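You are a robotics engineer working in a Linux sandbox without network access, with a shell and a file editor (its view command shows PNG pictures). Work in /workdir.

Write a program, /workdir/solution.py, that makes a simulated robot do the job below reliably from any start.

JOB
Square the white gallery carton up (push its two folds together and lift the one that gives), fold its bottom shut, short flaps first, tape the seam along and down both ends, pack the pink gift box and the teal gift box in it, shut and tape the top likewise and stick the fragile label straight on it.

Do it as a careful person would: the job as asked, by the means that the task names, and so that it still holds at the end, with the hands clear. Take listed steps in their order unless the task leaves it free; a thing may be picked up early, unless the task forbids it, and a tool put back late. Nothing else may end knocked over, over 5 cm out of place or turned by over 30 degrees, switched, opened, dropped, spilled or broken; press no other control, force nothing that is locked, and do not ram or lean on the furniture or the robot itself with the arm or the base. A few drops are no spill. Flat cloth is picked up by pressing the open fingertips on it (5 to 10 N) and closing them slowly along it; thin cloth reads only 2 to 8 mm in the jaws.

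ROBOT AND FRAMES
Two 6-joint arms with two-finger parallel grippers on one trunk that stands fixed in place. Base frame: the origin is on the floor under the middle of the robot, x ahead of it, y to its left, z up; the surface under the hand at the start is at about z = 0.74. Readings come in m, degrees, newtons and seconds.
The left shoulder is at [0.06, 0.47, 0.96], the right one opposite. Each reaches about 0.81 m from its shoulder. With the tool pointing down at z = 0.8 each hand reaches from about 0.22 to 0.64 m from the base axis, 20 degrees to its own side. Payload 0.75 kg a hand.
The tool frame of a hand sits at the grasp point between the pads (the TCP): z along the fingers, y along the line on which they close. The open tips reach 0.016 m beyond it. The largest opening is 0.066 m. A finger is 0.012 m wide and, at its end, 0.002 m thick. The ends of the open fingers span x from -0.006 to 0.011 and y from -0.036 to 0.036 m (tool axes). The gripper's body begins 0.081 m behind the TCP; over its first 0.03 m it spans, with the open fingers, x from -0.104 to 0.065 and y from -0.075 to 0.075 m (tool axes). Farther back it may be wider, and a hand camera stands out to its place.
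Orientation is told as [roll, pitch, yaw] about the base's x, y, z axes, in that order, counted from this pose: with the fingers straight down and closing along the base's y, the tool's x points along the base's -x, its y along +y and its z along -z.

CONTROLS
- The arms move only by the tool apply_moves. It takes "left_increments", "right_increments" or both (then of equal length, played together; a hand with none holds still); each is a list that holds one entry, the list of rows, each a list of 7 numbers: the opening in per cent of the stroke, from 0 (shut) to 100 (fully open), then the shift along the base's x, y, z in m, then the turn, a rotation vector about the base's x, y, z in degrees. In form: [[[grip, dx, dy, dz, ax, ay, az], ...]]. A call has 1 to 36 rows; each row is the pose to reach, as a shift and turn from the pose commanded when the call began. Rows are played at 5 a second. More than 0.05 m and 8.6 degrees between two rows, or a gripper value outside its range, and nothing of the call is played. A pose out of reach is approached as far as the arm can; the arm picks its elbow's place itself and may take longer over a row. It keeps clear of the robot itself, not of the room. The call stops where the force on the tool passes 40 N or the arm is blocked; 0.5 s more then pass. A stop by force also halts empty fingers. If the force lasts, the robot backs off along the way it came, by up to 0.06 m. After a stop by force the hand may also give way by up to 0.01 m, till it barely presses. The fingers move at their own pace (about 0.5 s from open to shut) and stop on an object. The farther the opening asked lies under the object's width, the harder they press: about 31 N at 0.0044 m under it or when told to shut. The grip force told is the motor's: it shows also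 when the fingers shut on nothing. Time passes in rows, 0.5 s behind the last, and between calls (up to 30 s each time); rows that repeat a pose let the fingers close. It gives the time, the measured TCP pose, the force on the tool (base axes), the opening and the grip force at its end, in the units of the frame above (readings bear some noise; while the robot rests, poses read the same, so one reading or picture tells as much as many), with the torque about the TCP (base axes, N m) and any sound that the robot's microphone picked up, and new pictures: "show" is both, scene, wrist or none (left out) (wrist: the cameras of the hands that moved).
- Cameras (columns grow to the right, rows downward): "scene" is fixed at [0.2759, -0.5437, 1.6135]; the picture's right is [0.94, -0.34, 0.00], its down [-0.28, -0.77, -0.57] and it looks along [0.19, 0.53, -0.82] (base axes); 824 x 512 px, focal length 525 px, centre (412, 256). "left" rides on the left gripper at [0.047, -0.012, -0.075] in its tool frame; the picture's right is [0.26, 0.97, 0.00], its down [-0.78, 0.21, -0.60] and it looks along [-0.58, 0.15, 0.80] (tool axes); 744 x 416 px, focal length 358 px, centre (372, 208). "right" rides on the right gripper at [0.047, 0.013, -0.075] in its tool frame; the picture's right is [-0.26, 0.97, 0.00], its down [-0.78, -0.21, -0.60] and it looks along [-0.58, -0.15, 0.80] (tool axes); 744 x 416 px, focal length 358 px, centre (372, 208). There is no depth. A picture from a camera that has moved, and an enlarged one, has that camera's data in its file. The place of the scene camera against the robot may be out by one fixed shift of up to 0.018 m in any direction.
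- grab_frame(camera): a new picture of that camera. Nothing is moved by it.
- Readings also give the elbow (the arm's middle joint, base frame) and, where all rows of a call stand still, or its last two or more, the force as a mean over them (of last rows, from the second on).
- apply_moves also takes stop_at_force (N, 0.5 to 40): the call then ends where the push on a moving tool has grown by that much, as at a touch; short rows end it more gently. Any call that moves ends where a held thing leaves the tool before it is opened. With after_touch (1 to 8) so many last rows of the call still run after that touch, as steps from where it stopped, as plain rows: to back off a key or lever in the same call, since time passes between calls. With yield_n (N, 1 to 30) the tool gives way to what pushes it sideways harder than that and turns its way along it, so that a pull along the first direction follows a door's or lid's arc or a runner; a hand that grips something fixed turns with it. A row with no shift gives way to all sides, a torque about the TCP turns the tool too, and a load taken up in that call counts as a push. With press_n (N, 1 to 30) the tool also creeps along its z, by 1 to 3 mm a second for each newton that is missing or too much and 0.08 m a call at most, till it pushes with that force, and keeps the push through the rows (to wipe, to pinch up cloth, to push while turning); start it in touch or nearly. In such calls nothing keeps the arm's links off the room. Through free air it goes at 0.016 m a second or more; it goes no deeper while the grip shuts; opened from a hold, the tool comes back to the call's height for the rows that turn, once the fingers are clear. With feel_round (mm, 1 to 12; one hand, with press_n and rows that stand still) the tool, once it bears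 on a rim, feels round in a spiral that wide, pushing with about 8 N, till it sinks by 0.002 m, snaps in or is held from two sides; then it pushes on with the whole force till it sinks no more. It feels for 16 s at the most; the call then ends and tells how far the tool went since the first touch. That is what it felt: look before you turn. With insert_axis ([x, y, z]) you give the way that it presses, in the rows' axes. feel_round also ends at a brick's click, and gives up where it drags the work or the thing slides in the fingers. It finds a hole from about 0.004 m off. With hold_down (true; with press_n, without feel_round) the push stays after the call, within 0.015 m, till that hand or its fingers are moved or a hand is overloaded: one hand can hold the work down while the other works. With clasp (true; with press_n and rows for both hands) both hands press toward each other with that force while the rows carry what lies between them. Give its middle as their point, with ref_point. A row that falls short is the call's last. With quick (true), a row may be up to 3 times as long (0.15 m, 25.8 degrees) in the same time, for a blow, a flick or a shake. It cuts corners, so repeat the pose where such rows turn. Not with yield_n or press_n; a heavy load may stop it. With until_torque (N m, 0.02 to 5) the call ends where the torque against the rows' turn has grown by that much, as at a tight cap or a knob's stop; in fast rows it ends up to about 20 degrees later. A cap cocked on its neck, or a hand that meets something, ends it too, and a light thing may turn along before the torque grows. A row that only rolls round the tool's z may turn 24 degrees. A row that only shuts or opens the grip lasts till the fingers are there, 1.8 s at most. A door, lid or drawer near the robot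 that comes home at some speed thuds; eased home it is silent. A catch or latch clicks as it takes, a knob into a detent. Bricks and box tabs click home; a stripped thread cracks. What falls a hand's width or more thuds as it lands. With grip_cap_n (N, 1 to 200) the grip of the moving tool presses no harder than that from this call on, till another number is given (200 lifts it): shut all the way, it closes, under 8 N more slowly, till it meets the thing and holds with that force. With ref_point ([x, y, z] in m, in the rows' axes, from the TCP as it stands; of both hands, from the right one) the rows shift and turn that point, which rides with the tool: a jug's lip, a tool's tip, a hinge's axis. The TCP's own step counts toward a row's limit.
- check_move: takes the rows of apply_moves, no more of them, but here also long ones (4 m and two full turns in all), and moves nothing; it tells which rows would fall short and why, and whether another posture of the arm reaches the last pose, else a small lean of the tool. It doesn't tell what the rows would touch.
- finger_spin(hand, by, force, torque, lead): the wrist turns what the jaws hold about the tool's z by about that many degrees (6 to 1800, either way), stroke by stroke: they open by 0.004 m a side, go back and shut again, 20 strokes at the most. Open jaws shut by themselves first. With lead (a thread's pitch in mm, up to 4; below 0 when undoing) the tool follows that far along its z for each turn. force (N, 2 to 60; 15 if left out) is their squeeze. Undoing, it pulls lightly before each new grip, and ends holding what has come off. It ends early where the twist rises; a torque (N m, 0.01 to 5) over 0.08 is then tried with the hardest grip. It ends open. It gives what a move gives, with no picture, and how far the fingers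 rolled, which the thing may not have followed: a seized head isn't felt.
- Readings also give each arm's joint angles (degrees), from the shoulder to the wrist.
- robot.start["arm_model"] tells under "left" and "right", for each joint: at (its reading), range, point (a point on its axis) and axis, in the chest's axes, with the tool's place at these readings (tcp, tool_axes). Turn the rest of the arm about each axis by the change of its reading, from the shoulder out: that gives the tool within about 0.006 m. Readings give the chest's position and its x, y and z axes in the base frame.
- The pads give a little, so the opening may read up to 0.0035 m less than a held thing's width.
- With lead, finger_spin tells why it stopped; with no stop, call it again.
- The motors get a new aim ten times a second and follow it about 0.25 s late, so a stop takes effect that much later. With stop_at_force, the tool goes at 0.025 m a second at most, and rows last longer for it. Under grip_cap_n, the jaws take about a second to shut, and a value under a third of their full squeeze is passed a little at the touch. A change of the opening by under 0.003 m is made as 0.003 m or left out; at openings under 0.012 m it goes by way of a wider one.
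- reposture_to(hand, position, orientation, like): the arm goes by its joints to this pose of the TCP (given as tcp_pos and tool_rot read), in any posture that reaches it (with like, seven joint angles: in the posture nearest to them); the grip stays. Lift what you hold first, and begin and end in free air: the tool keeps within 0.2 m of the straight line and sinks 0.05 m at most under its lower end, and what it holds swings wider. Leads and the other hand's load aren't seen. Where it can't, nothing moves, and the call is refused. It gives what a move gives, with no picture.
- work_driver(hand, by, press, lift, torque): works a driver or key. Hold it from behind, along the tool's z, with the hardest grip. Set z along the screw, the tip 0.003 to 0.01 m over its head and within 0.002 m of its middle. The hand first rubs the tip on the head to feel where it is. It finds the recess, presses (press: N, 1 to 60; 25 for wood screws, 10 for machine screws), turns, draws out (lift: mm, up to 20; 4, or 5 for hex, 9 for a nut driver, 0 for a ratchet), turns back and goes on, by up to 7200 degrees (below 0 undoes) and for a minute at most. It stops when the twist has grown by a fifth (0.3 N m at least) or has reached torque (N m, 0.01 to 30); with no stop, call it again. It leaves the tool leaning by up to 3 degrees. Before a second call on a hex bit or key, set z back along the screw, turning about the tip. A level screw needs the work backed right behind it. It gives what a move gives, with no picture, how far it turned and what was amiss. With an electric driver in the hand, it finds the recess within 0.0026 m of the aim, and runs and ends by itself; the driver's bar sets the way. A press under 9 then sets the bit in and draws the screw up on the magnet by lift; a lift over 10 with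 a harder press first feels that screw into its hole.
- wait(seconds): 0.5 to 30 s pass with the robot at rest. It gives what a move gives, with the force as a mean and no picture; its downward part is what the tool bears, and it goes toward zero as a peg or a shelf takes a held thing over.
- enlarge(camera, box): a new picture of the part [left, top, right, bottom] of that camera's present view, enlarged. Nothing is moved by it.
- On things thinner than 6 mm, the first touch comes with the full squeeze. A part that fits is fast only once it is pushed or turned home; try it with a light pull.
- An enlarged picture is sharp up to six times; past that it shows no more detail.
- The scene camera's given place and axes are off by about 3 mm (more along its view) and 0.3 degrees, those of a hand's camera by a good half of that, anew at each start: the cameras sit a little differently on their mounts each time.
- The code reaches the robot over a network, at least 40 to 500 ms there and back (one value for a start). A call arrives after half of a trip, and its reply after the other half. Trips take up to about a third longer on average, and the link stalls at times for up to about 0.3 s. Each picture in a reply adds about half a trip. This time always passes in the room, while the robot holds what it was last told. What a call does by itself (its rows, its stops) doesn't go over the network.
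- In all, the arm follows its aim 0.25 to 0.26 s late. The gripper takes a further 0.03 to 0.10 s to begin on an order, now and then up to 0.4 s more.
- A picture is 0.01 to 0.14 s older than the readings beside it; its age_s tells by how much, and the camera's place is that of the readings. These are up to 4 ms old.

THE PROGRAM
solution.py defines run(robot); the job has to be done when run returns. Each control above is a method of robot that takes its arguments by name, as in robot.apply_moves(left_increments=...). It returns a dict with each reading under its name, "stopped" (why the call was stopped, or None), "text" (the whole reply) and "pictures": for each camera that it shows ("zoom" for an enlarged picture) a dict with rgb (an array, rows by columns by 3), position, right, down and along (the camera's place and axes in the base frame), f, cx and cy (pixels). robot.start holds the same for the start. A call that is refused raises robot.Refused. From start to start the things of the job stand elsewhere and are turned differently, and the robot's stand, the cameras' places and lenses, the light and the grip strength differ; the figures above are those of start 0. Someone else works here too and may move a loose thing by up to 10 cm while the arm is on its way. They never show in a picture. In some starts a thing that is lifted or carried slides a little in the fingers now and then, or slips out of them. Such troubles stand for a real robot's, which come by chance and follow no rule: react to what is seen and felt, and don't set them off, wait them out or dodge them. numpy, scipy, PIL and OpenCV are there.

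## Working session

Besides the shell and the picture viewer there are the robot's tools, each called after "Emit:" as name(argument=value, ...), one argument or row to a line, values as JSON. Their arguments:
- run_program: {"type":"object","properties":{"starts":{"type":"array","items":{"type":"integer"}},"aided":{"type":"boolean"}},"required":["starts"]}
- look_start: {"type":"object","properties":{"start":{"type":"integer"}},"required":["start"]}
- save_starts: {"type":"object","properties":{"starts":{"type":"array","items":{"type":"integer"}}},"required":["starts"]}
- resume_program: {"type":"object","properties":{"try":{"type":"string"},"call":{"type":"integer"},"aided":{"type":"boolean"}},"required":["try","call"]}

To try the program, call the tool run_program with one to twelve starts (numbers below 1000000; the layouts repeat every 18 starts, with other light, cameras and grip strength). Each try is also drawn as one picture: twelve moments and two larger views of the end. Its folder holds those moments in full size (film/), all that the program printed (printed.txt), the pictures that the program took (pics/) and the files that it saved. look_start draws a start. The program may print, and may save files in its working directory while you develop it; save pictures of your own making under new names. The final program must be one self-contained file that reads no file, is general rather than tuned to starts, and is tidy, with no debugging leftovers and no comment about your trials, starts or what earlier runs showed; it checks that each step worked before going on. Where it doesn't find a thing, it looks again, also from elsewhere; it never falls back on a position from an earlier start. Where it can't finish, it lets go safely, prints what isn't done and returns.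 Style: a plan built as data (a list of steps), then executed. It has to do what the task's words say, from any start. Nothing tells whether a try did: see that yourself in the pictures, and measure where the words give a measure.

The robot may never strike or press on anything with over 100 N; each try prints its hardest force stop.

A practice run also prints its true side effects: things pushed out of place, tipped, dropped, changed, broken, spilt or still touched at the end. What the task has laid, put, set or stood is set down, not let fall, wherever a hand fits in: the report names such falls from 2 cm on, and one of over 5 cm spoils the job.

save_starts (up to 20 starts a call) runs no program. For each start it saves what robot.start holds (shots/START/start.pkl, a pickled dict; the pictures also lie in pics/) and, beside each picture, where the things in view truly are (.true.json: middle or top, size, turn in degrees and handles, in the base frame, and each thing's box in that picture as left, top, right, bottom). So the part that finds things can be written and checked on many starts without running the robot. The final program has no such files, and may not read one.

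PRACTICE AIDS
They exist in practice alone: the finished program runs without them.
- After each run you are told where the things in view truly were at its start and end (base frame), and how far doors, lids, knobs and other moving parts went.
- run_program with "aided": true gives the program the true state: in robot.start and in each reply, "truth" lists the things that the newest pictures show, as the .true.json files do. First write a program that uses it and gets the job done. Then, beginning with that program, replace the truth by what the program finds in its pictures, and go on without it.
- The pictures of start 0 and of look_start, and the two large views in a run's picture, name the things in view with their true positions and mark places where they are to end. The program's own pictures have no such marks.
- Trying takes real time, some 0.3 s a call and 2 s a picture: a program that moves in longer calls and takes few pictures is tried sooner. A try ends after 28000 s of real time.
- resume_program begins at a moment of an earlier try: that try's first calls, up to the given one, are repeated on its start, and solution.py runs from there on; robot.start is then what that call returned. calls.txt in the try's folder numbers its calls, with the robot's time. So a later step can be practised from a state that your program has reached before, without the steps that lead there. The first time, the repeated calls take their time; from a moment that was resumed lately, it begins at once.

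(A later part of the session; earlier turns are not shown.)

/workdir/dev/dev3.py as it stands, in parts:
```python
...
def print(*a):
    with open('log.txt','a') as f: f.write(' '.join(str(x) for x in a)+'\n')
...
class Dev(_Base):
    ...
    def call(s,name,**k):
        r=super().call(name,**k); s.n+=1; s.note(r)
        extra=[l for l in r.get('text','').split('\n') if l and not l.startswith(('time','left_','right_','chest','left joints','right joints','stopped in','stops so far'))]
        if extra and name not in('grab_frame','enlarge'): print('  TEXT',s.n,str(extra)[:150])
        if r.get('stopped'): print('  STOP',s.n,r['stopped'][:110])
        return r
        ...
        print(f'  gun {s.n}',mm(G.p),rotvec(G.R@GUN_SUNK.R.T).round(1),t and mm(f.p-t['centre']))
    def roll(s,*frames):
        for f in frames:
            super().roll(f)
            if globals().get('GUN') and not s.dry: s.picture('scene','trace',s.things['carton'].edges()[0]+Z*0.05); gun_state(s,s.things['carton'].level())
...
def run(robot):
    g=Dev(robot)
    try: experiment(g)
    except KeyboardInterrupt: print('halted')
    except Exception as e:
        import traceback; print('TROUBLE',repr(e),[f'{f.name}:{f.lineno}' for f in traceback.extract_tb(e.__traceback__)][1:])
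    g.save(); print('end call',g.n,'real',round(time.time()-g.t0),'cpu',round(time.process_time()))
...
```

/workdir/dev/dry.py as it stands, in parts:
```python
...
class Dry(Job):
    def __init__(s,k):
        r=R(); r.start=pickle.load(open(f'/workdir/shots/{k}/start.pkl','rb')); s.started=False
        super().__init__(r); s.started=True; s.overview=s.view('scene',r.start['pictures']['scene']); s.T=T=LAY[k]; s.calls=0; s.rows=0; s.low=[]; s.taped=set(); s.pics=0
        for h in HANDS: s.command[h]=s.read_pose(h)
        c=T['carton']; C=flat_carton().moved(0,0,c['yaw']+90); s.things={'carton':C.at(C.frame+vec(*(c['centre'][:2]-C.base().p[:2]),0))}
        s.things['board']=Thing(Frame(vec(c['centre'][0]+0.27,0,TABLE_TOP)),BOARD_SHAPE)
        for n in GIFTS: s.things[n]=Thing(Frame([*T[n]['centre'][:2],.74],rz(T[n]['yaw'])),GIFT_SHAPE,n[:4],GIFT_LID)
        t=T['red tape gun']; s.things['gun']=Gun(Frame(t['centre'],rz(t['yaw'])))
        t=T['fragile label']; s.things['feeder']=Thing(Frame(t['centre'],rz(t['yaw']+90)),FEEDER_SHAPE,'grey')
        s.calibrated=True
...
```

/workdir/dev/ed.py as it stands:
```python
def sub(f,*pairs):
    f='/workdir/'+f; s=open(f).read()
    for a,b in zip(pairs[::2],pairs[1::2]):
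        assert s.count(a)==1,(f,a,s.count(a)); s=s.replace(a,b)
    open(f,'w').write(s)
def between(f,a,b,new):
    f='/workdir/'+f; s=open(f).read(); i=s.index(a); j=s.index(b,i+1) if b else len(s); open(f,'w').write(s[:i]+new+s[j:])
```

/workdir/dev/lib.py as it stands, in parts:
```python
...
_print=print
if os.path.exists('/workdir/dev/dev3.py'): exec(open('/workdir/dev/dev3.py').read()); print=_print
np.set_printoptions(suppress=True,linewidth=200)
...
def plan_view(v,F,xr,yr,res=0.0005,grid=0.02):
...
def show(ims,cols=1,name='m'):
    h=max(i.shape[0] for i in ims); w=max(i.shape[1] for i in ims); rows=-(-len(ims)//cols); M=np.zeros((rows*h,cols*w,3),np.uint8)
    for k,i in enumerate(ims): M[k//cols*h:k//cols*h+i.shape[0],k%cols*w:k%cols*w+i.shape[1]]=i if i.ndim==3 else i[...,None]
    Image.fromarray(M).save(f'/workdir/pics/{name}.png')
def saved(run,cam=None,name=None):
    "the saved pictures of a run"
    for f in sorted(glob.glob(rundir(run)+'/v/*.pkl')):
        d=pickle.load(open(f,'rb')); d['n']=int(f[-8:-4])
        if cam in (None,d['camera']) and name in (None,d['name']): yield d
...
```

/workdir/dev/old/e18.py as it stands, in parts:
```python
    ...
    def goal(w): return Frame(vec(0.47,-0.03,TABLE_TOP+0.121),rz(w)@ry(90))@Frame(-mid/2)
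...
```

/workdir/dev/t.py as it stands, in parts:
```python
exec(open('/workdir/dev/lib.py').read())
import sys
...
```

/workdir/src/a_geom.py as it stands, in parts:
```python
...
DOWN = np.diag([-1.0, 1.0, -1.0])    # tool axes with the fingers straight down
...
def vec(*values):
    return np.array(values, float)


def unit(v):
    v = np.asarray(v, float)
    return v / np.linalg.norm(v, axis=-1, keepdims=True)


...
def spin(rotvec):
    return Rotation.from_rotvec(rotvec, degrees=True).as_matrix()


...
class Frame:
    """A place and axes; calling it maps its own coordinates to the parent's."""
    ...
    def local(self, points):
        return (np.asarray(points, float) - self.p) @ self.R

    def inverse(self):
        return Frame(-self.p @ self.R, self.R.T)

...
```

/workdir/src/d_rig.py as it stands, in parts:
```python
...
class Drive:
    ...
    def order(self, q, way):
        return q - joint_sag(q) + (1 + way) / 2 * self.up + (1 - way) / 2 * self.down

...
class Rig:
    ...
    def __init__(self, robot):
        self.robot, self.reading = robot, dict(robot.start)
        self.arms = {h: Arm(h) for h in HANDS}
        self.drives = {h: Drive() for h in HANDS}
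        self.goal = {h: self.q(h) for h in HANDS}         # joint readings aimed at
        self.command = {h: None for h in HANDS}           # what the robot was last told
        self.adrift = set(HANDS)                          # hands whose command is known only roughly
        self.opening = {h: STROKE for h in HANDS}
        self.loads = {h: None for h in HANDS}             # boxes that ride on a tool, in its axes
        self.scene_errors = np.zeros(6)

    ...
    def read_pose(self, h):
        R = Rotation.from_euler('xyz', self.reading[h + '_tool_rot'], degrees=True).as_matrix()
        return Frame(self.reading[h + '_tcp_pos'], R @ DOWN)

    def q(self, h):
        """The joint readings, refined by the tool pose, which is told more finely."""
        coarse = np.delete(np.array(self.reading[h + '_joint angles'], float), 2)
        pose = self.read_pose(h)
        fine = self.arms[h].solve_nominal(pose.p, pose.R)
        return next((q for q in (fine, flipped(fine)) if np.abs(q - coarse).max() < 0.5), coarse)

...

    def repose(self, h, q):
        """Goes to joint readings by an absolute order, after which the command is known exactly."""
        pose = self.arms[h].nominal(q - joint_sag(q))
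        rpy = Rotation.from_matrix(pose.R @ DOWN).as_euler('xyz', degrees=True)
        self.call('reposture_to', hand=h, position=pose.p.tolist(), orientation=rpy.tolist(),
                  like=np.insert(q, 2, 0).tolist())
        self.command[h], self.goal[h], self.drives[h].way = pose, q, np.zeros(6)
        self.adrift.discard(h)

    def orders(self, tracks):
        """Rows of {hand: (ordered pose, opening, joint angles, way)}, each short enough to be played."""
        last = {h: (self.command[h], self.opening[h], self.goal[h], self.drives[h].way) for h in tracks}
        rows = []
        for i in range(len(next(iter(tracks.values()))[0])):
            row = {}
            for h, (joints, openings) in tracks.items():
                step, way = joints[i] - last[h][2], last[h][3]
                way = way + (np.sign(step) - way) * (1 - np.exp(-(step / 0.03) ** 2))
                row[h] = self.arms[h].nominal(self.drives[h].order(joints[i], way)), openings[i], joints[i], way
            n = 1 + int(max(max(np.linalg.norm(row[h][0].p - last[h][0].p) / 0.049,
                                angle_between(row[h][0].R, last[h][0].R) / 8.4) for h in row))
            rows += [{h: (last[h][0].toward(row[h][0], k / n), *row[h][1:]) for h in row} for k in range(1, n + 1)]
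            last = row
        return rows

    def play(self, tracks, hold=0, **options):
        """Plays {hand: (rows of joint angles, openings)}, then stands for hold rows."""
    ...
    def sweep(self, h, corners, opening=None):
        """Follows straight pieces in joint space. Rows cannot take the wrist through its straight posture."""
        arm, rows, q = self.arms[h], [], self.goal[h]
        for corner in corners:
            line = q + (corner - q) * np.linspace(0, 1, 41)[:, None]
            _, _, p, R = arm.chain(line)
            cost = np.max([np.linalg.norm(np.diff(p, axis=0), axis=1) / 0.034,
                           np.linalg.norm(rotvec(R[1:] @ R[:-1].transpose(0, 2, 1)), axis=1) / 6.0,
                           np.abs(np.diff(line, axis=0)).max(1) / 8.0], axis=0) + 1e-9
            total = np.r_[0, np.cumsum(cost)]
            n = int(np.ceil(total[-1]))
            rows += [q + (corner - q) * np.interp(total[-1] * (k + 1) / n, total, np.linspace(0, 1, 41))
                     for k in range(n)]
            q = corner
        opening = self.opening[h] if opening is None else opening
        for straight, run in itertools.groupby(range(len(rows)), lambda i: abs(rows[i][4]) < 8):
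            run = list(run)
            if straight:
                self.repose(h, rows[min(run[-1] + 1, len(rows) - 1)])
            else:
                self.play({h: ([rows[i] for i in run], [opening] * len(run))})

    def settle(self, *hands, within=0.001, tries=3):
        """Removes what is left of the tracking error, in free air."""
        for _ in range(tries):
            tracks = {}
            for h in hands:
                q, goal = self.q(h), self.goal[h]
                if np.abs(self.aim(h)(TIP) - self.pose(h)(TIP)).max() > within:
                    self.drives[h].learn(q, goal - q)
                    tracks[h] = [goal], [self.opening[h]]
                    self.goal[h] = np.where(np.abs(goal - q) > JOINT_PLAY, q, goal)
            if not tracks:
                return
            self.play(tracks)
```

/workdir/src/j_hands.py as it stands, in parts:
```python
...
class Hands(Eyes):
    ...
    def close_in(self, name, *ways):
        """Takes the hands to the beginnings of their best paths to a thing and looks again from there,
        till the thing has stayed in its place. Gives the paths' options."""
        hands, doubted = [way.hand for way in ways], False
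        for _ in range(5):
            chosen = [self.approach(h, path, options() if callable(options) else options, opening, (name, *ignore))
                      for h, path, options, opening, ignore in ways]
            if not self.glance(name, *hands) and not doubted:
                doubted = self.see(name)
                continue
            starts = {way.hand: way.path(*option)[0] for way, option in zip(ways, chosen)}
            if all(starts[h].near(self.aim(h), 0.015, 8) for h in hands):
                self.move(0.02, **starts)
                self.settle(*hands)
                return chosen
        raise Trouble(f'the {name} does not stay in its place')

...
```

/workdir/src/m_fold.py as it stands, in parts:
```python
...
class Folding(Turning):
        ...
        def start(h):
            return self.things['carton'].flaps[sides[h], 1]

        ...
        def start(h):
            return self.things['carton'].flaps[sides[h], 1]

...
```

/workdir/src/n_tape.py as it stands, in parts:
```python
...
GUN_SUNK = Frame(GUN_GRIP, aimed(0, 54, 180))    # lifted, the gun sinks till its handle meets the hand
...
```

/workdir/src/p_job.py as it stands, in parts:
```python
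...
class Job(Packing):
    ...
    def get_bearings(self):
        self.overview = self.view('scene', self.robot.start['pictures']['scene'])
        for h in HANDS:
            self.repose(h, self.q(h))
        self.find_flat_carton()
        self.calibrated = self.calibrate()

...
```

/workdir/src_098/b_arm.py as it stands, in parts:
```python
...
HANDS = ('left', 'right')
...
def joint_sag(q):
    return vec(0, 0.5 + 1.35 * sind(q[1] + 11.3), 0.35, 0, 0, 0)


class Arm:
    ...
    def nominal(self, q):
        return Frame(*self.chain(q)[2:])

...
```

View /workdir/pics/m.png

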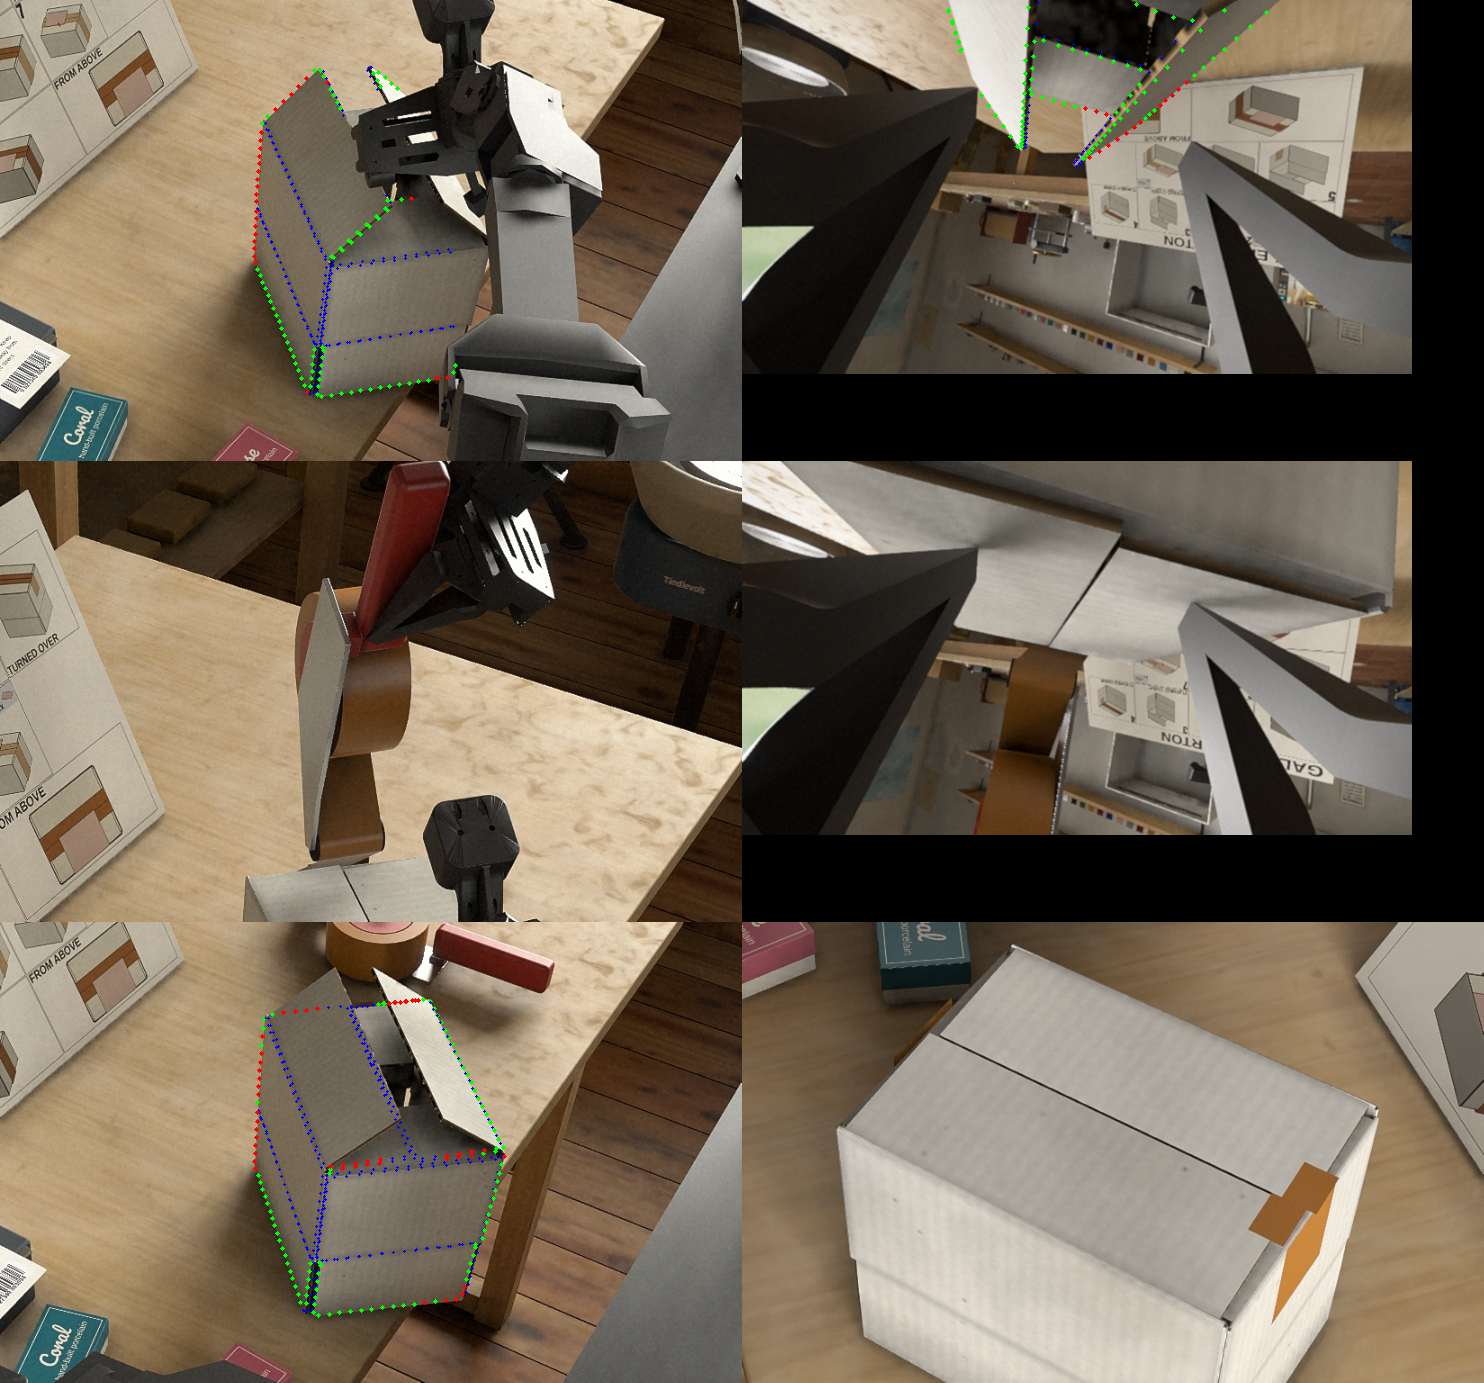

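```bash
cd /workdir; python3 - <<'E'
exec(open('/workdir/dev/lib.py').read())
ims=[]
for k in sorted(os.listdir('shots'),key=int):
    s=pickle.load(open(f'shots/{k}/start.pkl','rb')); p=s['pictures']['scene']
    print(k,np.round(p['position'],2).tolist(),round(p['f']),end=' | ')
    im=cv2.resize(np.array(p['rgb']),(272,170),interpolation=cv2.INTER_AREA); cv2.putText(im,k,(3,16),0,.6,(255,255,0),2); ims.append(im)
show(ims[:42],6)
E
```

```text
0 [0.28, -0.54, 1.61] 525 | 1 [0.25, -0.94, 1.8] 703 | 2 [0.08, 0.76, 1.71] 486 | 3 [0.27, -0.7, 1.4] 587 | 4 [0.23, -0.62, 1.55] 552 | 5 [0.15, 0.61, 1.37] 703 | 6 [0.33, -0.49, 1.59] 534 | 7 [-0.05, 0.43, 1.6] 578 | 8 [0.16, 0.56, 1.58] 656 | 9 [0.32, -0.77, 1.41] 573 | 10 [0.2, 0.59, 1.49] 657 | 11 [0.2, -0.62, 1.52] 551 | 12 [0.31, -0.62, 1.59] 544 | 13 [0.36, -0.78, 1.5] 576 | 14 [0.38, -0.61, 1.6] 540 | 15 [0.09, -0.74, 1.39] 588 | 16 [0.09, 0.47, 1.63] 612 | 17 [0.31, -0.75, 1.37] 588 | 
```

View /workdir/pics/m.png

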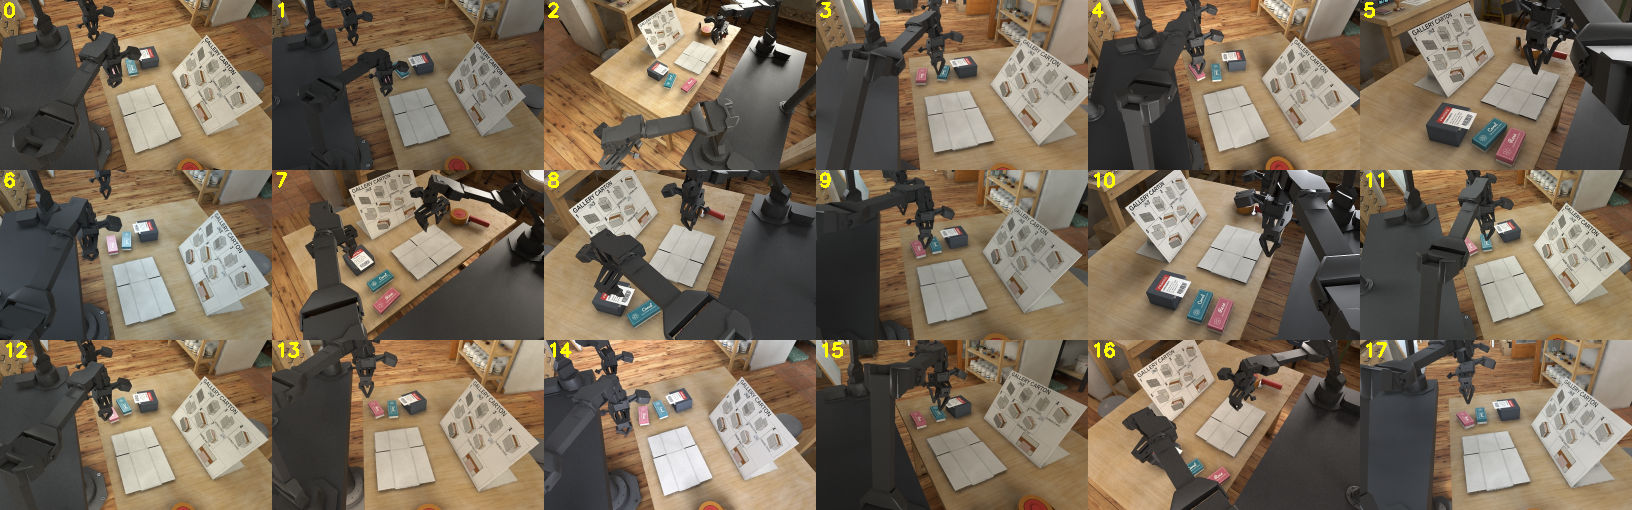

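```bash
cd /workdir; python3 - <<'E'
exec(open('dev/ed.py').read())
between('src/d_rig.py',"            if straight:\n","\n    def settle",
'''            if not (straight and self.repose(h, rows[min(run[-1] + 1, len(rows) - 1)])):
                self.play({h: ([rows[i] for i in run], [opening] * len(run))})
''')
between('src/d_rig.py',"    def repose(","    def orders",
'''    def repose(self, h, q):
        """Goes to joint readings by an absolute order, after which the command is known exactly.
        Tells whether the robot took the order."""
        pose = self.arms[h].nominal(q - joint_sag(q))
        rpy = Rotation.from_matrix(pose.R @ DOWN).as_euler('xyz', degrees=True)
        try:
            self.call('reposture_to', hand=h, position=pose.p.tolist(), orientation=rpy.tolist(),
                      like=np.insert(q, 2, 0).tolist())
        except Trouble:
            return False
        self.command[h], self.goal[h], self.drives[h].way = pose, q, np.zeros(6)
        self.adrift.discard(h)
        return True

''')
sub('src/d_rig.py',"        self.command = {h: None for h in HANDS}           # what the robot was last told\n",
"        self.command = {h: self.read_pose(h) for h in HANDS}    # what the robot was last told\n")
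sub('src/p_job.py',"""        for h in HANDS:
            self.repose(h, self.q(h))
""","")
sub('src/j_hands.py',"""                      for h, path, options, opening, ignore in ways]
            if not self.glance""","""                      for h, path, options, opening, ignore in ways]
            self.settle(*hands, tries=1)
            if not self.glance""")
sub('dev/dev3.py',"    def roll(s,*frames):","    def repose(s,h,q):\n        r=super().repose(h,q)\n        if not r: print('  repose refused',s.n,h,q.round())\n        return r\n    def roll(s,*frames):")
E
dev/mk dev/plan.py GUN=1 UNTIL=7
```

```text
built
```

Emit:
resume_program(
  try="102_start3",
  call=208,
  aided=true,
)

```text
start 3: the program ran to its end; ended at 706 s after 119 calls; force stops 0; side effects: none; picture: runs/103_start3/film.png
truly, at the start (base frame, m): white gallery carton middle [0.42, -0.02, 0.742], turned -90.0 degrees; pink gift box middle [0.307, 0.255, 0.757], turned -101.0 degrees; white gallery carton inside top [0.375, -0.02, 0.813], turned -90.0 degrees; teal gift box middle [0.438, 0.261, 0.757], turned -112.0 degrees; fragile label middle [0.54, 0.263, 0.815], turned -86.0 degrees; white gallery carton left bottom flap middle [0.338, 0.01, 0.748], turned to 0.0 degrees (shut 90.0, open 0.0); white gallery carton front bottom flap middle [0.334, -0.02, 0.742], turned to 0.0 degrees (shut 90.0, open 0.0); white gallery carton left wall middle [0.42, 0.01, 0.748], turned to 2.0 degrees (shut 90.0, open 0.0); white gallery carton back bottom flap middle [0.334, -0.16, 0.751], turned to 0.0 degrees (shut 90.0, open 0.0); white gallery carton back wall middle [0.42, -0.16, 0.751], turned to 178.0 degrees (shut 90.0, open 0.0); white gallery carton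 left top flap middle [0.502, 0.01, 0.748], turned to 0.0 degrees (shut 90.0, open 0.0); white gallery carton front top flap middle [0.506, -0.02, 0.742], turned to 0.0 degrees (shut 90.0, open 0.0); white gallery carton right bottom flap middle [0.338, -0.19, 0.744], turned to -0.0 degrees (shut 90.0, open 0.0); white gallery carton right wall middle [0.42, -0.19, 0.744], turned to 2.0 degrees (shut 90.0, open 0.0); white gallery carton back top flap middle [0.506, -0.16, 0.751], turned to 0.0 degrees (shut 90.0, open 0.0); white gallery carton right top flap middle [0.502, -0.19, 0.744], turned to -0.0 degrees (shut 90.0, open 0.0)
truly, at the end (base frame, m): white gallery carton middle [0.479, -0.097, 0.861], turned 135.0 degrees; pink gift box middle [0.307, 0.255, 0.757], turned -101.0 degrees; white gallery carton inside top [0.428, -0.148, 0.906], turned 135.0 degrees; teal gift box middle [0.438, 0.261, 0.757], turned -112.0 degrees; fragile label middle [0.54, 0.263, 0.815], turned -86.0 degrees; white gallery carton back wall middle [0.373, -0.194, 0.861], turned to 92.6 degrees (shut 90.0, open 0.0); red tape gun middle [0.457, -0.536, 0.769], turned 2.0 degrees; white gallery carton back bottom flap middle [0.398, -0.169, 0.912], turned to 90.3 degrees (shut 90.0, open 0.0); white gallery carton left bottom flap middle [0.474, -0.192, 0.903], turned to 99.1 degrees (shut 90.0, open 0.0); white gallery carton left wall middle [0.498, -0.218, 0.861], turned to 87.4 degrees (shut 90.0, open 0.0); white gallery carton back top flap middle [0.373, -0.194, 0.775], turned to 0.4 degrees (shut 90.0, open 0.0); white gallery carton left top flap middle [0.498, -0.218, 0.779], turned to 0.0 degrees (shut 90.0, open 0.0); white gallery carton front bottom flap middle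 [0.454, -0.122, 0.912], turned to 90.6 degrees (shut 90.0, open 0.0); white gallery carton right bottom flap middle [0.378, -0.1, 0.906], turned to 93.9 degrees (shut 90.0, open 0.0); label feeder middle [0.566, 0.265, 0.777], turned -86.0 degrees; white gallery carton right wall middle [0.354, -0.074, 0.861], turned to 87.4 degrees (shut 90.0, open 0.0)
truly, parts that move: white gallery carton left bottom flap turns from 90 (shut) to 0 (open) degrees: 0 at the start, 0 to 158.5 on the way, 99.1 at the end; white gallery carton front bottom flap turns from 90 (shut) to 0 (open) degrees: 0 at the start, -1.5 to 90.6 on the way, 90.6 at the end; white gallery carton left wall turns from 90 (shut) to 0 (open) degrees: 2 at the start, 2 to 135 on the way, 87.4 at the end; white gallery carton back bottom flap turns from 90 (shut) to 0 (open) degrees: 0 at the start, -0.7 to 90.4 on the way, 90.3 at the end; white gallery carton back wall turns from 90 (shut) to 0 (open) degrees: 178 at the start, 45 to 178 on the way, 92.6 at the end; white gallery carton left top flap turns from 90 (shut) to 0 (open) degrees: 0 at the start, 0 to 0 on the way, 0 at the end; white gallery carton front top flap turns from 90 (shut) to 0 (open) degrees: 0 at the start, -2.4 to 1.5 on the way, 0.4 at the end; white gallery carton right bottom flap turns from 90 (shut) to 0 (open) degrees: -0 at the start, -0 to 155.5 on the way, 93.9 at the end
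```

Emit:
resume_program(
  try="102_start4",
  call=232,
  aided=true,
)

```text
start 4: the program ran to its end; ended at 750 s after 167 calls; force stops 0; side effects: pk carton back bottom is still touched; pk carton front bottom is still touched; pk gun is still touched; picture: runs/104_start4/film.png
truly, at the start (base frame, m): white gallery carton middle [0.419, -0.072, 0.742], turned -90.0 degrees; pink gift box middle [0.304, 0.213, 0.757], turned -76.0 degrees; white gallery carton inside top [0.375, -0.072, 0.813], turned -90.0 degrees; teal gift box middle [0.417, 0.17, 0.757], turned -101.0 degrees; fragile label middle [0.531, 0.221, 0.815], turned -100.0 degrees; white gallery carton left bottom flap middle [0.337, -0.042, 0.748], turned to 0.0 degrees (shut 90.0, open 0.0); white gallery carton front bottom flap middle [0.333, -0.072, 0.742], turned to 0.0 degrees (shut 90.0, open 0.0); white gallery carton left wall middle [0.419, -0.042, 0.748], turned to 2.0 degrees (shut 90.0, open 0.0); white gallery carton back bottom flap middle [0.333, -0.212, 0.751], turned to 0.0 degrees (shut 90.0, open 0.0); white gallery carton right bottom flap middle [0.336, -0.242, 0.744], turned to -0.0 degrees (shut 90.0, open 0.0); white gallery carton back wall middle [0.419, -0.212, 0.751], turned to 178.0 degrees (shut 90.0, open 0.0); label feeder middle [0.556, 0.216, 0.777], turned -100.0 degrees; white gallery carton left top flap middle [0.502, -0.042, 0.748], turned to 0.0 degrees (shut 90.0, open 0.0); white gallery carton right wall middle [0.419, -0.242, 0.744], turned to 2.0 degrees (shut 90.0, open 0.0); white gallery carton front top flap middle [0.506, -0.072, 0.742], turned to 0.0 degrees (shut 90.0, open 0.0); white gallery carton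 back top flap middle [0.505, -0.212, 0.751], turned to 0.0 degrees (shut 90.0, open 0.0)
truly, at the end (base frame, m): white gallery carton middle [0.482, -0.101, 0.861], turned 130.0 degrees; pink gift box middle [0.304, 0.213, 0.757], turned -76.0 degrees; white gallery carton inside top [0.427, -0.148, 0.906], turned 130.0 degrees; teal gift box middle [0.417, 0.17, 0.757], turned -101.0 degrees; fragile label middle [0.531, 0.221, 0.815], turned -100.0 degrees; white gallery carton right bottom flap middle [0.382, -0.096, 0.907], turned to 91.1 degrees (shut 90.0, open 0.0); red tape gun middle [0.468, -0.197, 1.066], turned -62.0 degrees; white gallery carton right wall middle [0.36, -0.068, 0.861], turned to 87.9 degrees (shut 90.0, open 0.0); white gallery carton back bottom flap middle [0.396, -0.167, 0.912], turned to 90.4 degrees (shut 90.0, open 0.0); white gallery carton front bottom flap middle [0.454, -0.125, 0.912], turned to 90.4 degrees (shut 90.0, open 0.0); white gallery carton back wall middle [0.369, -0.19, 0.861], turned to 92.1 degrees (shut 90.0, open 0.0); white gallery carton left bottom flap middle [0.469, -0.196, 0.907], turned to 92.6 degrees (shut 90.0, open 0.0); white gallery carton right top flap middle [0.36, -0.068, 0.779], turned to -0.0 degrees (shut 90.0, open 0.0); white gallery carton back top flap middle [0.369, -0.19, 0.775], turned to 0.5 degrees (shut 90.0, open 0.0); white gallery carton left wall middle [0.491, -0.224, 0.861], turned to 87.9 degrees (shut 90.0, open 0.0); white gallery carton left top flap middle [0.491, -0.224, 0.779], turned to 0.0 degrees (shut 90.0, open 0.0)
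truly, parts that move: white gallery carton left bottom flap turns from 90 (shut) to 0 (open) degrees: 0 at the start, 0 to 154.3 on the way, 92.6 at the end; white gallery carton front bottom flap turns from 90 (shut) to 0 (open) degrees: 0 at the start, -1.5 to 90.5 on the way, 90.4 at the end; white gallery carton left wall turns from 90 (shut) to 0 (open) degrees: 2 at the start, 2 to 135 on the way, 87.9 at the end; white gallery carton back bottom flap turns from 90 (shut) to 0 (open) degrees: 0 at the start, -0.7 to 90.5 on the way, 90.4 at the end; white gallery carton right bottom flap turns from 90 (shut) to 0 (open) degrees: -0 at the start, -0 to 157.3 on the way, 91.1 at the end; white gallery carton back wall turns from 90 (shut) to 0 (open) degrees: 178 at the start, 45 to 178 on the way, 92.1 at the end; white gallery carton left top flap turns from 90 (shut) to 0 (open) degrees: 0 at the start, 0 to 0 on the way, 0 at the end; white gallery carton right wall turns from 90 (shut) to 0 (open) degrees: 2 at the start, 2 to 135 on the way, 87.9 at the end
```

```bash
cd /workdir; dev/log 103 100 150 | head -50; dev/log 104 200 150 | head -56
```

```text
#### 103_start3
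resumed (np.float64(0.0008), -102, '/workdir/runs/102_start3/st/209.pkl')
== 6 tape the bottom @208 t474.9
   212 r taking_the_gun [7, 19]
  see 214 gun 1v b0.92 s0.16 T[ 463 -438  769] yaw0.0 tilt0 d[-6 -4  0] dyaw-0.7
   227 l holding_the_flaps [0, 45]
  see 231 carton 2v b0.97 s0.07 T[ 423 -143  861] psi134 up1.00 sk-2 [94,44,96,43] [0,2,0,-1] | d[ 0 -4  0] r[ 0  0 -1] sk1 [3,0,21,1] [1,0,1,1]
  see 238 carton 2v b0.95 s0.08 T[ 424 -142  861] psi134 up1.00 sk-3 [94,90,96,90] [0,1,0,0] | d[-1 -6  0] r[0 0 0] sk0 [3,-1,21,-1] [1,1,1,-1]
   239 r starting_the_strip [-55]
  gun 241 [-49 -17  -1] [-0.6 -0.  -0.1] [-3 -5 -3]
 243  carton [ 4 -5  0] roller [-120    3  -12] read [-120    6  -14] turn [ 0.1 -0.6  0.5] eff [-1.8 -2.8  0.4] w 0.0217
  TEXT 247 ['heard: rip']
 248  carton [ 4 -5  0] roller [-112    0    7] read [-109    4   13] turn [ 0.1 -0.5  2.9] eff [ 5.6 -1.7  2. ] w 0.0217
  TEXT 249 ['heard: rip']
 250  carton [ 4 -5  0] roller [-111   -1   24] read [-109    4   29] turn [ 0.1 -0.3  2.7] eff [ 5.6 -0.7  3.4] w 0.022
  TEXT 251 ['heard: rip']
 252  carton [ 4 -5  0] roller [-95  -2  64] read [-102    3   66] turn [ 0.3 -1.4  2.2] eff [ 3.4 -1.1  0.2] w 0.022
 254  carton [ 4 -5  0] roller [-117   -1   65] read [-115    3   69] turn [ 0.1 -0.4  2.3] eff [ 0.1 -2.   1. ] w 0.0217
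 256  carton [ 4 -5  0] roller [-113    0   74] read [-111    4   75] turn [ 0.  -0.2  2.2] eff [-0.7 -2.   0.9] w 0.0217
 259  carton [ 4 -5  0] roller [-97   1  76] read [-97   2  73] turn [ 0.1 -0.4  1.2] eff [-0.5  0.3  2.9] w 0.0217
  gun 261 [-50 -17  -3] [-0.3 -0.8  0.8] [-1 -5 -4]
 263  carton [ 4 -5  0] roller [-93  -1  73] read [-92   2  68] turn [ 0.1 -0.3  1.6] eff [-0.5  0.   2.3] w 0.0217
 266  carton [ 4 -5  0] roller [-96  -1  63] read [-93   2  58] turn [ 0.2 -0.9  2.2] eff [-0.5 -2.  -1.8] w 0.0217
 268  carton [ 4 -5  0] roller [-95   0  63] read [-92   2  58] turn [ 0.2 -0.8  2. ] eff [-0.2  0.1 -8.2] w 0.0217
  TEXT 269 ['heard: rip']
 270  carton [ 4 -5  0] roller [-78   4  63] read [-75   6  58] turn [ 0.1 -0.5  2.3] eff [  0.5  -2.6 -10.2] w 0.0217
  TEXT 271 ['heard: rip, rip']
 272  carton [ 4 -5  0] roller [-48   3  63] read [-46   4  58] turn [ 0.2 -1.   1.8] eff [ 2.1  0.3 -8.2] w 0.0217
  TEXT 273 ['heard: rip']
 274  carton [ 4 -5  0] roller [-14   3  63] read [-12   4  58] turn [ 0.1 -0.8  1.8] eff [  1.2  -2.2 -11.1] w 0.0217
   277 l waiting [0.04, 0.03]
  TEXT 278 ['heard: rip']
 279  carton [ 4 -5  0] roller [21  4 63] read [25  3 58] turn [ 0.2 -1.2  2.5] eff [  0.8  -1.5 -10.5] w 0.0217
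  TEXT 280 ['heard: rip']
 281  carton [ 4 -5  0] roller [56  2 63] read [60  1 58] turn [ 0.2 -1.2  2. ] eff [ 1.1  0.4 -9.9] w 0.0217
  TEXT 282 ['heard: rip']
 283  carton [ 4 -5  0] roller [89  2 63] read [92  1 58] turn [ 0.2 -1.1  1.9] eff [ 1.4 -0.  -9.9] w 0.0217
 285  carton [ 4 -5  0] roller [101   3  72] read [103   2  67] turn [ 0.2 -1.1  1.8] eff [-0.4 -0.5  3. ] w 0.0217
== near wall @286 t611.9
 289  carton [ 4 -5  0] roller [112   2  75] read [108   1  71] turn [ 0.1 -0.7  1.1] eff [-0.4 -0.7  2.8] w 0.0217
 291  carton [ 4 -5  0] roller [129   3  69] read [127   1  63] turn [ 0.1 -0.7  1.5] eff [-0.6 -0.2  3. ] w 0.0217
  gun 293 [-48 -17  -4] [-0.8 -0.2  1.3] [ 1 -3 -3]
 295  carton [ 4 -5  0] roller [125   2  45] read [125   3  39] turn [ 0.1 -0.4  1.4] eff [ 0.3 -1.9  3.4] w 0.0217
  TEXT 297 ['heard: rip']
 298  carton [ 4 -5  0] roller [118   0  40] read [117   1  35] turn [ 0.1 -0.4  1.1] eff [-1.6 -1.1  1. ] w 0.0217
 300  carton [ 3 -5  0] roller [118  -2  41] read [113   0  42] turn [ 0.  -0.1 -0.9] eff [-6.9  0.7  0.7] w 0.0217
 302  carton [-1 -4  0] roller [114   2  31] read [109   2  33] turn [ 0.  -0.2 -1.3] eff [-6.3 -1.2 -0. ] w 0.022
  TEXT 303 ['heard: rip']
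 304  carton [-1 -4  0] roller [113   1  11] read [109   3  13] turn [ 0.  -0.1 -1.2] eff [-6.  -1.8  0.4] w 0.022
 306  carton [-1 -4  0] roller [117   2   0] read [112   4   2] turn [ 0.  -0.1 -1.2] eff [-0.3 -1.8  1. ] w 0.022
#### 104_start4
resumed (np.float64(0.0008), -102, '/workdir/runs/102_start4/st/233.pkl')
== 6 tape the bottom @232 t470.5
   234 r taking_the_gun [-7, 19]
  see 236 gun 1v b0.88 s0.18 T[ 459 -471  769] yaw-8.0 tilt0 d[-2  1  0] dyaw0.0
   248 l holding_the_flaps [0, 45]
  see 252 carton 2v b0.96 s0.07 T[ 425 -146  861] psi130 up1.00 sk-2 [91,46,93,44] [0,1,0,-1] | d[-3  0  0] r[0 0 0] sk0 [3,0,0,1] [1,0,1,2]
  see 258 carton 2v b0.93 s0.08 T[ 425 -146  861] psi130 up1.00 sk-2 [91,90,93,90] [0,0,0,0] | d[-3  0  0] r[0 0 0] sk1 [3,-1,0,0] [1,1,1,1]
   259 r starting_the_strip [-55]
  gun 261 [-49 -16  -1] [0.8 0.8 1.3] [-5  3 -2]
 263  carton [-2 -2  0] roller [-125    3  -11] read [-120    4  -10] turn [-0.   0.2  1.1] eff [-0.7 -1.1  1.2] w 0.0218
  TEXT 267 ['heard: rip']
 268  carton [-2 -2  0] roller [-116    1   11] read [-109    2   17] turn [-0.   0.2  3. ] eff [ 6.1 -0.7  0.9] w 0.0218
  TEXT 269 ['heard: rip']
 270  carton [-2 -2  0] roller [-116    3   24] read [-108    3   34] turn [-0.   0.2  4.4] eff [ 5.8 -0.7  1.7] w 0.0221
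  TEXT 271 ['heard: rip']
 272  carton [-2 -3  0] roller [-109   -1   59] read [-106    1   64] turn [ 0.  -0.1  3.1] eff [ 5.5 -0.1 -0.3] w 0.0221
 274  carton [-2 -3  0] roller [-120    2   63] read [-113    2   70] turn [-0.   0.1  3.1] eff [ 0.3 -1.  -0.1] w 0.0218
 276  carton [-2 -3  0] roller [-118    4   75] read [-108    3   78] turn [ 0.  -0.1  3.2] eff [-0.4 -1.6 -1.3] w 0.0218
 279  carton [-2 -3  0] roller [-97   2  77] read [-92   3  74] turn [-0.1  0.6  2.2] eff [-1.6  0.1  5.3] w 0.0218
  gun 281 [-47 -16  -6] [ 0.2 -0.6  2.3] [-3 -1 -2]
 283  carton [-2 -3  0] roller [-99   1  72] read [-86   2  70] turn [ 0.2 -1.   3.6] eff [-1.8 -1.2  3.2] w 0.0218
 287  carton [-2 -3  0] roller [-111   -1   60] read [-97   1  58] turn [ 0.1 -0.5  3.9] eff [ 0.1 -1.2 -1.5] w 0.0218
  TEXT 288 ['heard: rip']
 289  carton [-2 -3  0] roller [-117   13   41] read [-102   14   39] turn [ 0.2 -0.8  4.3] eff [ 2.  -1.  -0.1] w 0.0218
 291  carton [-2 -3  0] roller [-120   15   46] read [-90  15  40] turn [ 0.2 -1.3  9.2] eff [ 5.6 -1.   0.9] w 0.0228
 293  carton [-2 -3  0] roller [-105   10   59] read [-69  10  49] turn [ 0.3 -1.8 11.2] eff [ 7.7  0.1 -5. ] w 0.0248
 295  carton [-2 -3  0] roller [-52   7  63] read [-14   4  54] turn [ 0.4 -2.3 11.6] eff [ 2.3 -0.7 -9. ] w 0.0248
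   298 l waiting [0.04, 0.03]
 300  carton [-2 -3  0] roller [-17   7  63] read [21  3 54] turn [ 0.5 -2.5 11.8] eff [ 2.5  0.8 -7.5] w 0.0248
  TEXT 301 ['heard: snap']
 302  carton [-2 -3  0] roller [20  3 63] read [58  3 55] turn [ 0.3 -1.7 11.8] eff [ 1.8  0.4 -8.9] w 0.0248
 304  carton [-2 -3  0] roller [51  6 63] read [90  2 55] turn [ 0.5 -2.5 11.6] eff [ 2.1 -0.6 -9.9] w 0.0248
  TEXT 305 ['heard: rip']
 306  carton [-2 -3  0] roller [92  7 70] read [102   3  69] turn [ 0.4 -2.1  3.3] eff [ 0.1 -1.9  2.3] w 0.0218
== near wall @307 t593.7
 310  carton [-2 -3  0] roller [100   8  77] read [108   3  72] turn [ 0.4 -2.3  3.2] eff [-0.2 -1.3  2.3] w 0.0218
 312  carton [-2 -3  0] roller [119   7  69] read [126   1  64] turn [ 0.4 -2.4  3.1] eff [ 0.2 -1.1  1.9] w 0.0218
  gun 314 [-49 -15  -7] [-1.   0.7  2.5] [-2 -1 -1]
 316  carton [-2 -3  0] roller [119   1  46] read [125   2  40] turn [ 0.2 -0.8  3.2] eff [-0.2 -0.7  2.5] w 0.0218
 320  carton [-2 -3  0] roller [113   0  41] read [119   0  36] turn [ 0.2 -1.2  2.9] eff [-1.7  0.3  1.6] w 0.0218
  TEXT 321 ['heard: rip']
 322  carton [-2 -3  0] roller [111   1  41] read [108  -1  47] turn [ 0.3 -1.7 -2. ] eff [-5.6  0.3 -0.3] w 0.0228
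  TEXT 323 ['heard: rip']
 324  carton [-2 -3  0] roller [114   0  22] read [107  -1  32] turn [ 0.2 -1.3 -3.5] eff [-5.9 -0.1  0.6] w 0.0228
  TEXT 325 ['heard: rip']
 326  carton [-2 -3  0] roller [112   2   4] read [108   1  12] turn [ 0.3 -1.6 -2.8] eff [-6.4  0.3  1.5] w 0.0231
 328  carton [-2 -3  0] roller [116   2 -10] read [111   2  -1] turn [ 0.2 -1.2 -2.9] eff [-0.1 -0.1  1.7] w 0.0231
 330  carton [-2 -3  0] roller [118  -2  -4] read [112   1   1] turn [ 0.  -0.1 -2.7] eff [-0.7 -0.8  0.2] w 0.0228
  TEXT 331 ['heard: snap']
   335 r laying_the_gun [7, 19]
== 6 tape the bottom @338 t654.8
  see 340 carton 1v b0.99 s0.09 T[ 425 -145  861] psi130 up1.00 sk-2 [91,90,93,90] [0,0,0,0] | d[-3  0  0] r[0 0 0] sk1 [3,-1,0,0] [1,1,1,0]
tape scene #..........#......
  see 342 carton 1v b0.99 s0.09 T[ 425 -145  861] psi130 up1.00 sk-2 [91,90,93,90] [0,0,0,0] | d[-3  0  0] r[0 0 0] sk1 [3,-1,0,0] [1,1,1,0]
  fold 342 T[ 425 -145  861] psi130 up1.00 sk-2 [91,90,93,90] [0,0,0,0] | d[-3  0  0] r[0 0 0] sk1 [3,-1,0,0] [1,1,1,0]
```

```bash
cd /workdir; ls runs | tail -3; python3 - <<'E'
exec(open('/workdir/dev/lib.py').read())
# gun seen in the planes of its two sides, by the true pose
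ims=[]
def tg(d):
    t=d['truth']['red tape gun']; G=d['pose']['right']@Frame(vec(-0.048,-0.017,-0.003),GUN_SUNK.R).inverse(); c,hp=np.array(t['centre']),np.array(t['handles'][0])
    return Frame(c,spin(np.degrees(np.cross(unit(G.R@vec(-0.0935,-0.017,0)),unit(hp-c))))@G.R)
for run,n,z,gauge in (('104_start4',280,0.024,vec(-.003,0,0)),('104_start4',313,0.024,vec(-.003,0,0)),('102_start2',253,-0.028,vec(-.003,.001,0)),('102_start2',266,-0.028,vec(-.003,.001,0))):
    for d in saved(run,'scene','gun'):
        if d['n']==n:
            G=tg(d)+gauge; print(run,n,unit(G.local(d['view'].frame.p)).round(2))
            ims.append(plan_view(d['view'],G@Frame(Z*z),(-0.16,0.17),(-0.09,0.08),0.0004))
show(ims,2)
E
```

```text
102_start4
103_start3
104_start4
104_start4 280 [-0.58  0.44  0.69]
104_start4 313 [0.24 0.8  0.54]
102_start2 253 [ 0.13 -0.96 -0.26]
102_start2 266 [-0.71 -0.62 -0.33]
```

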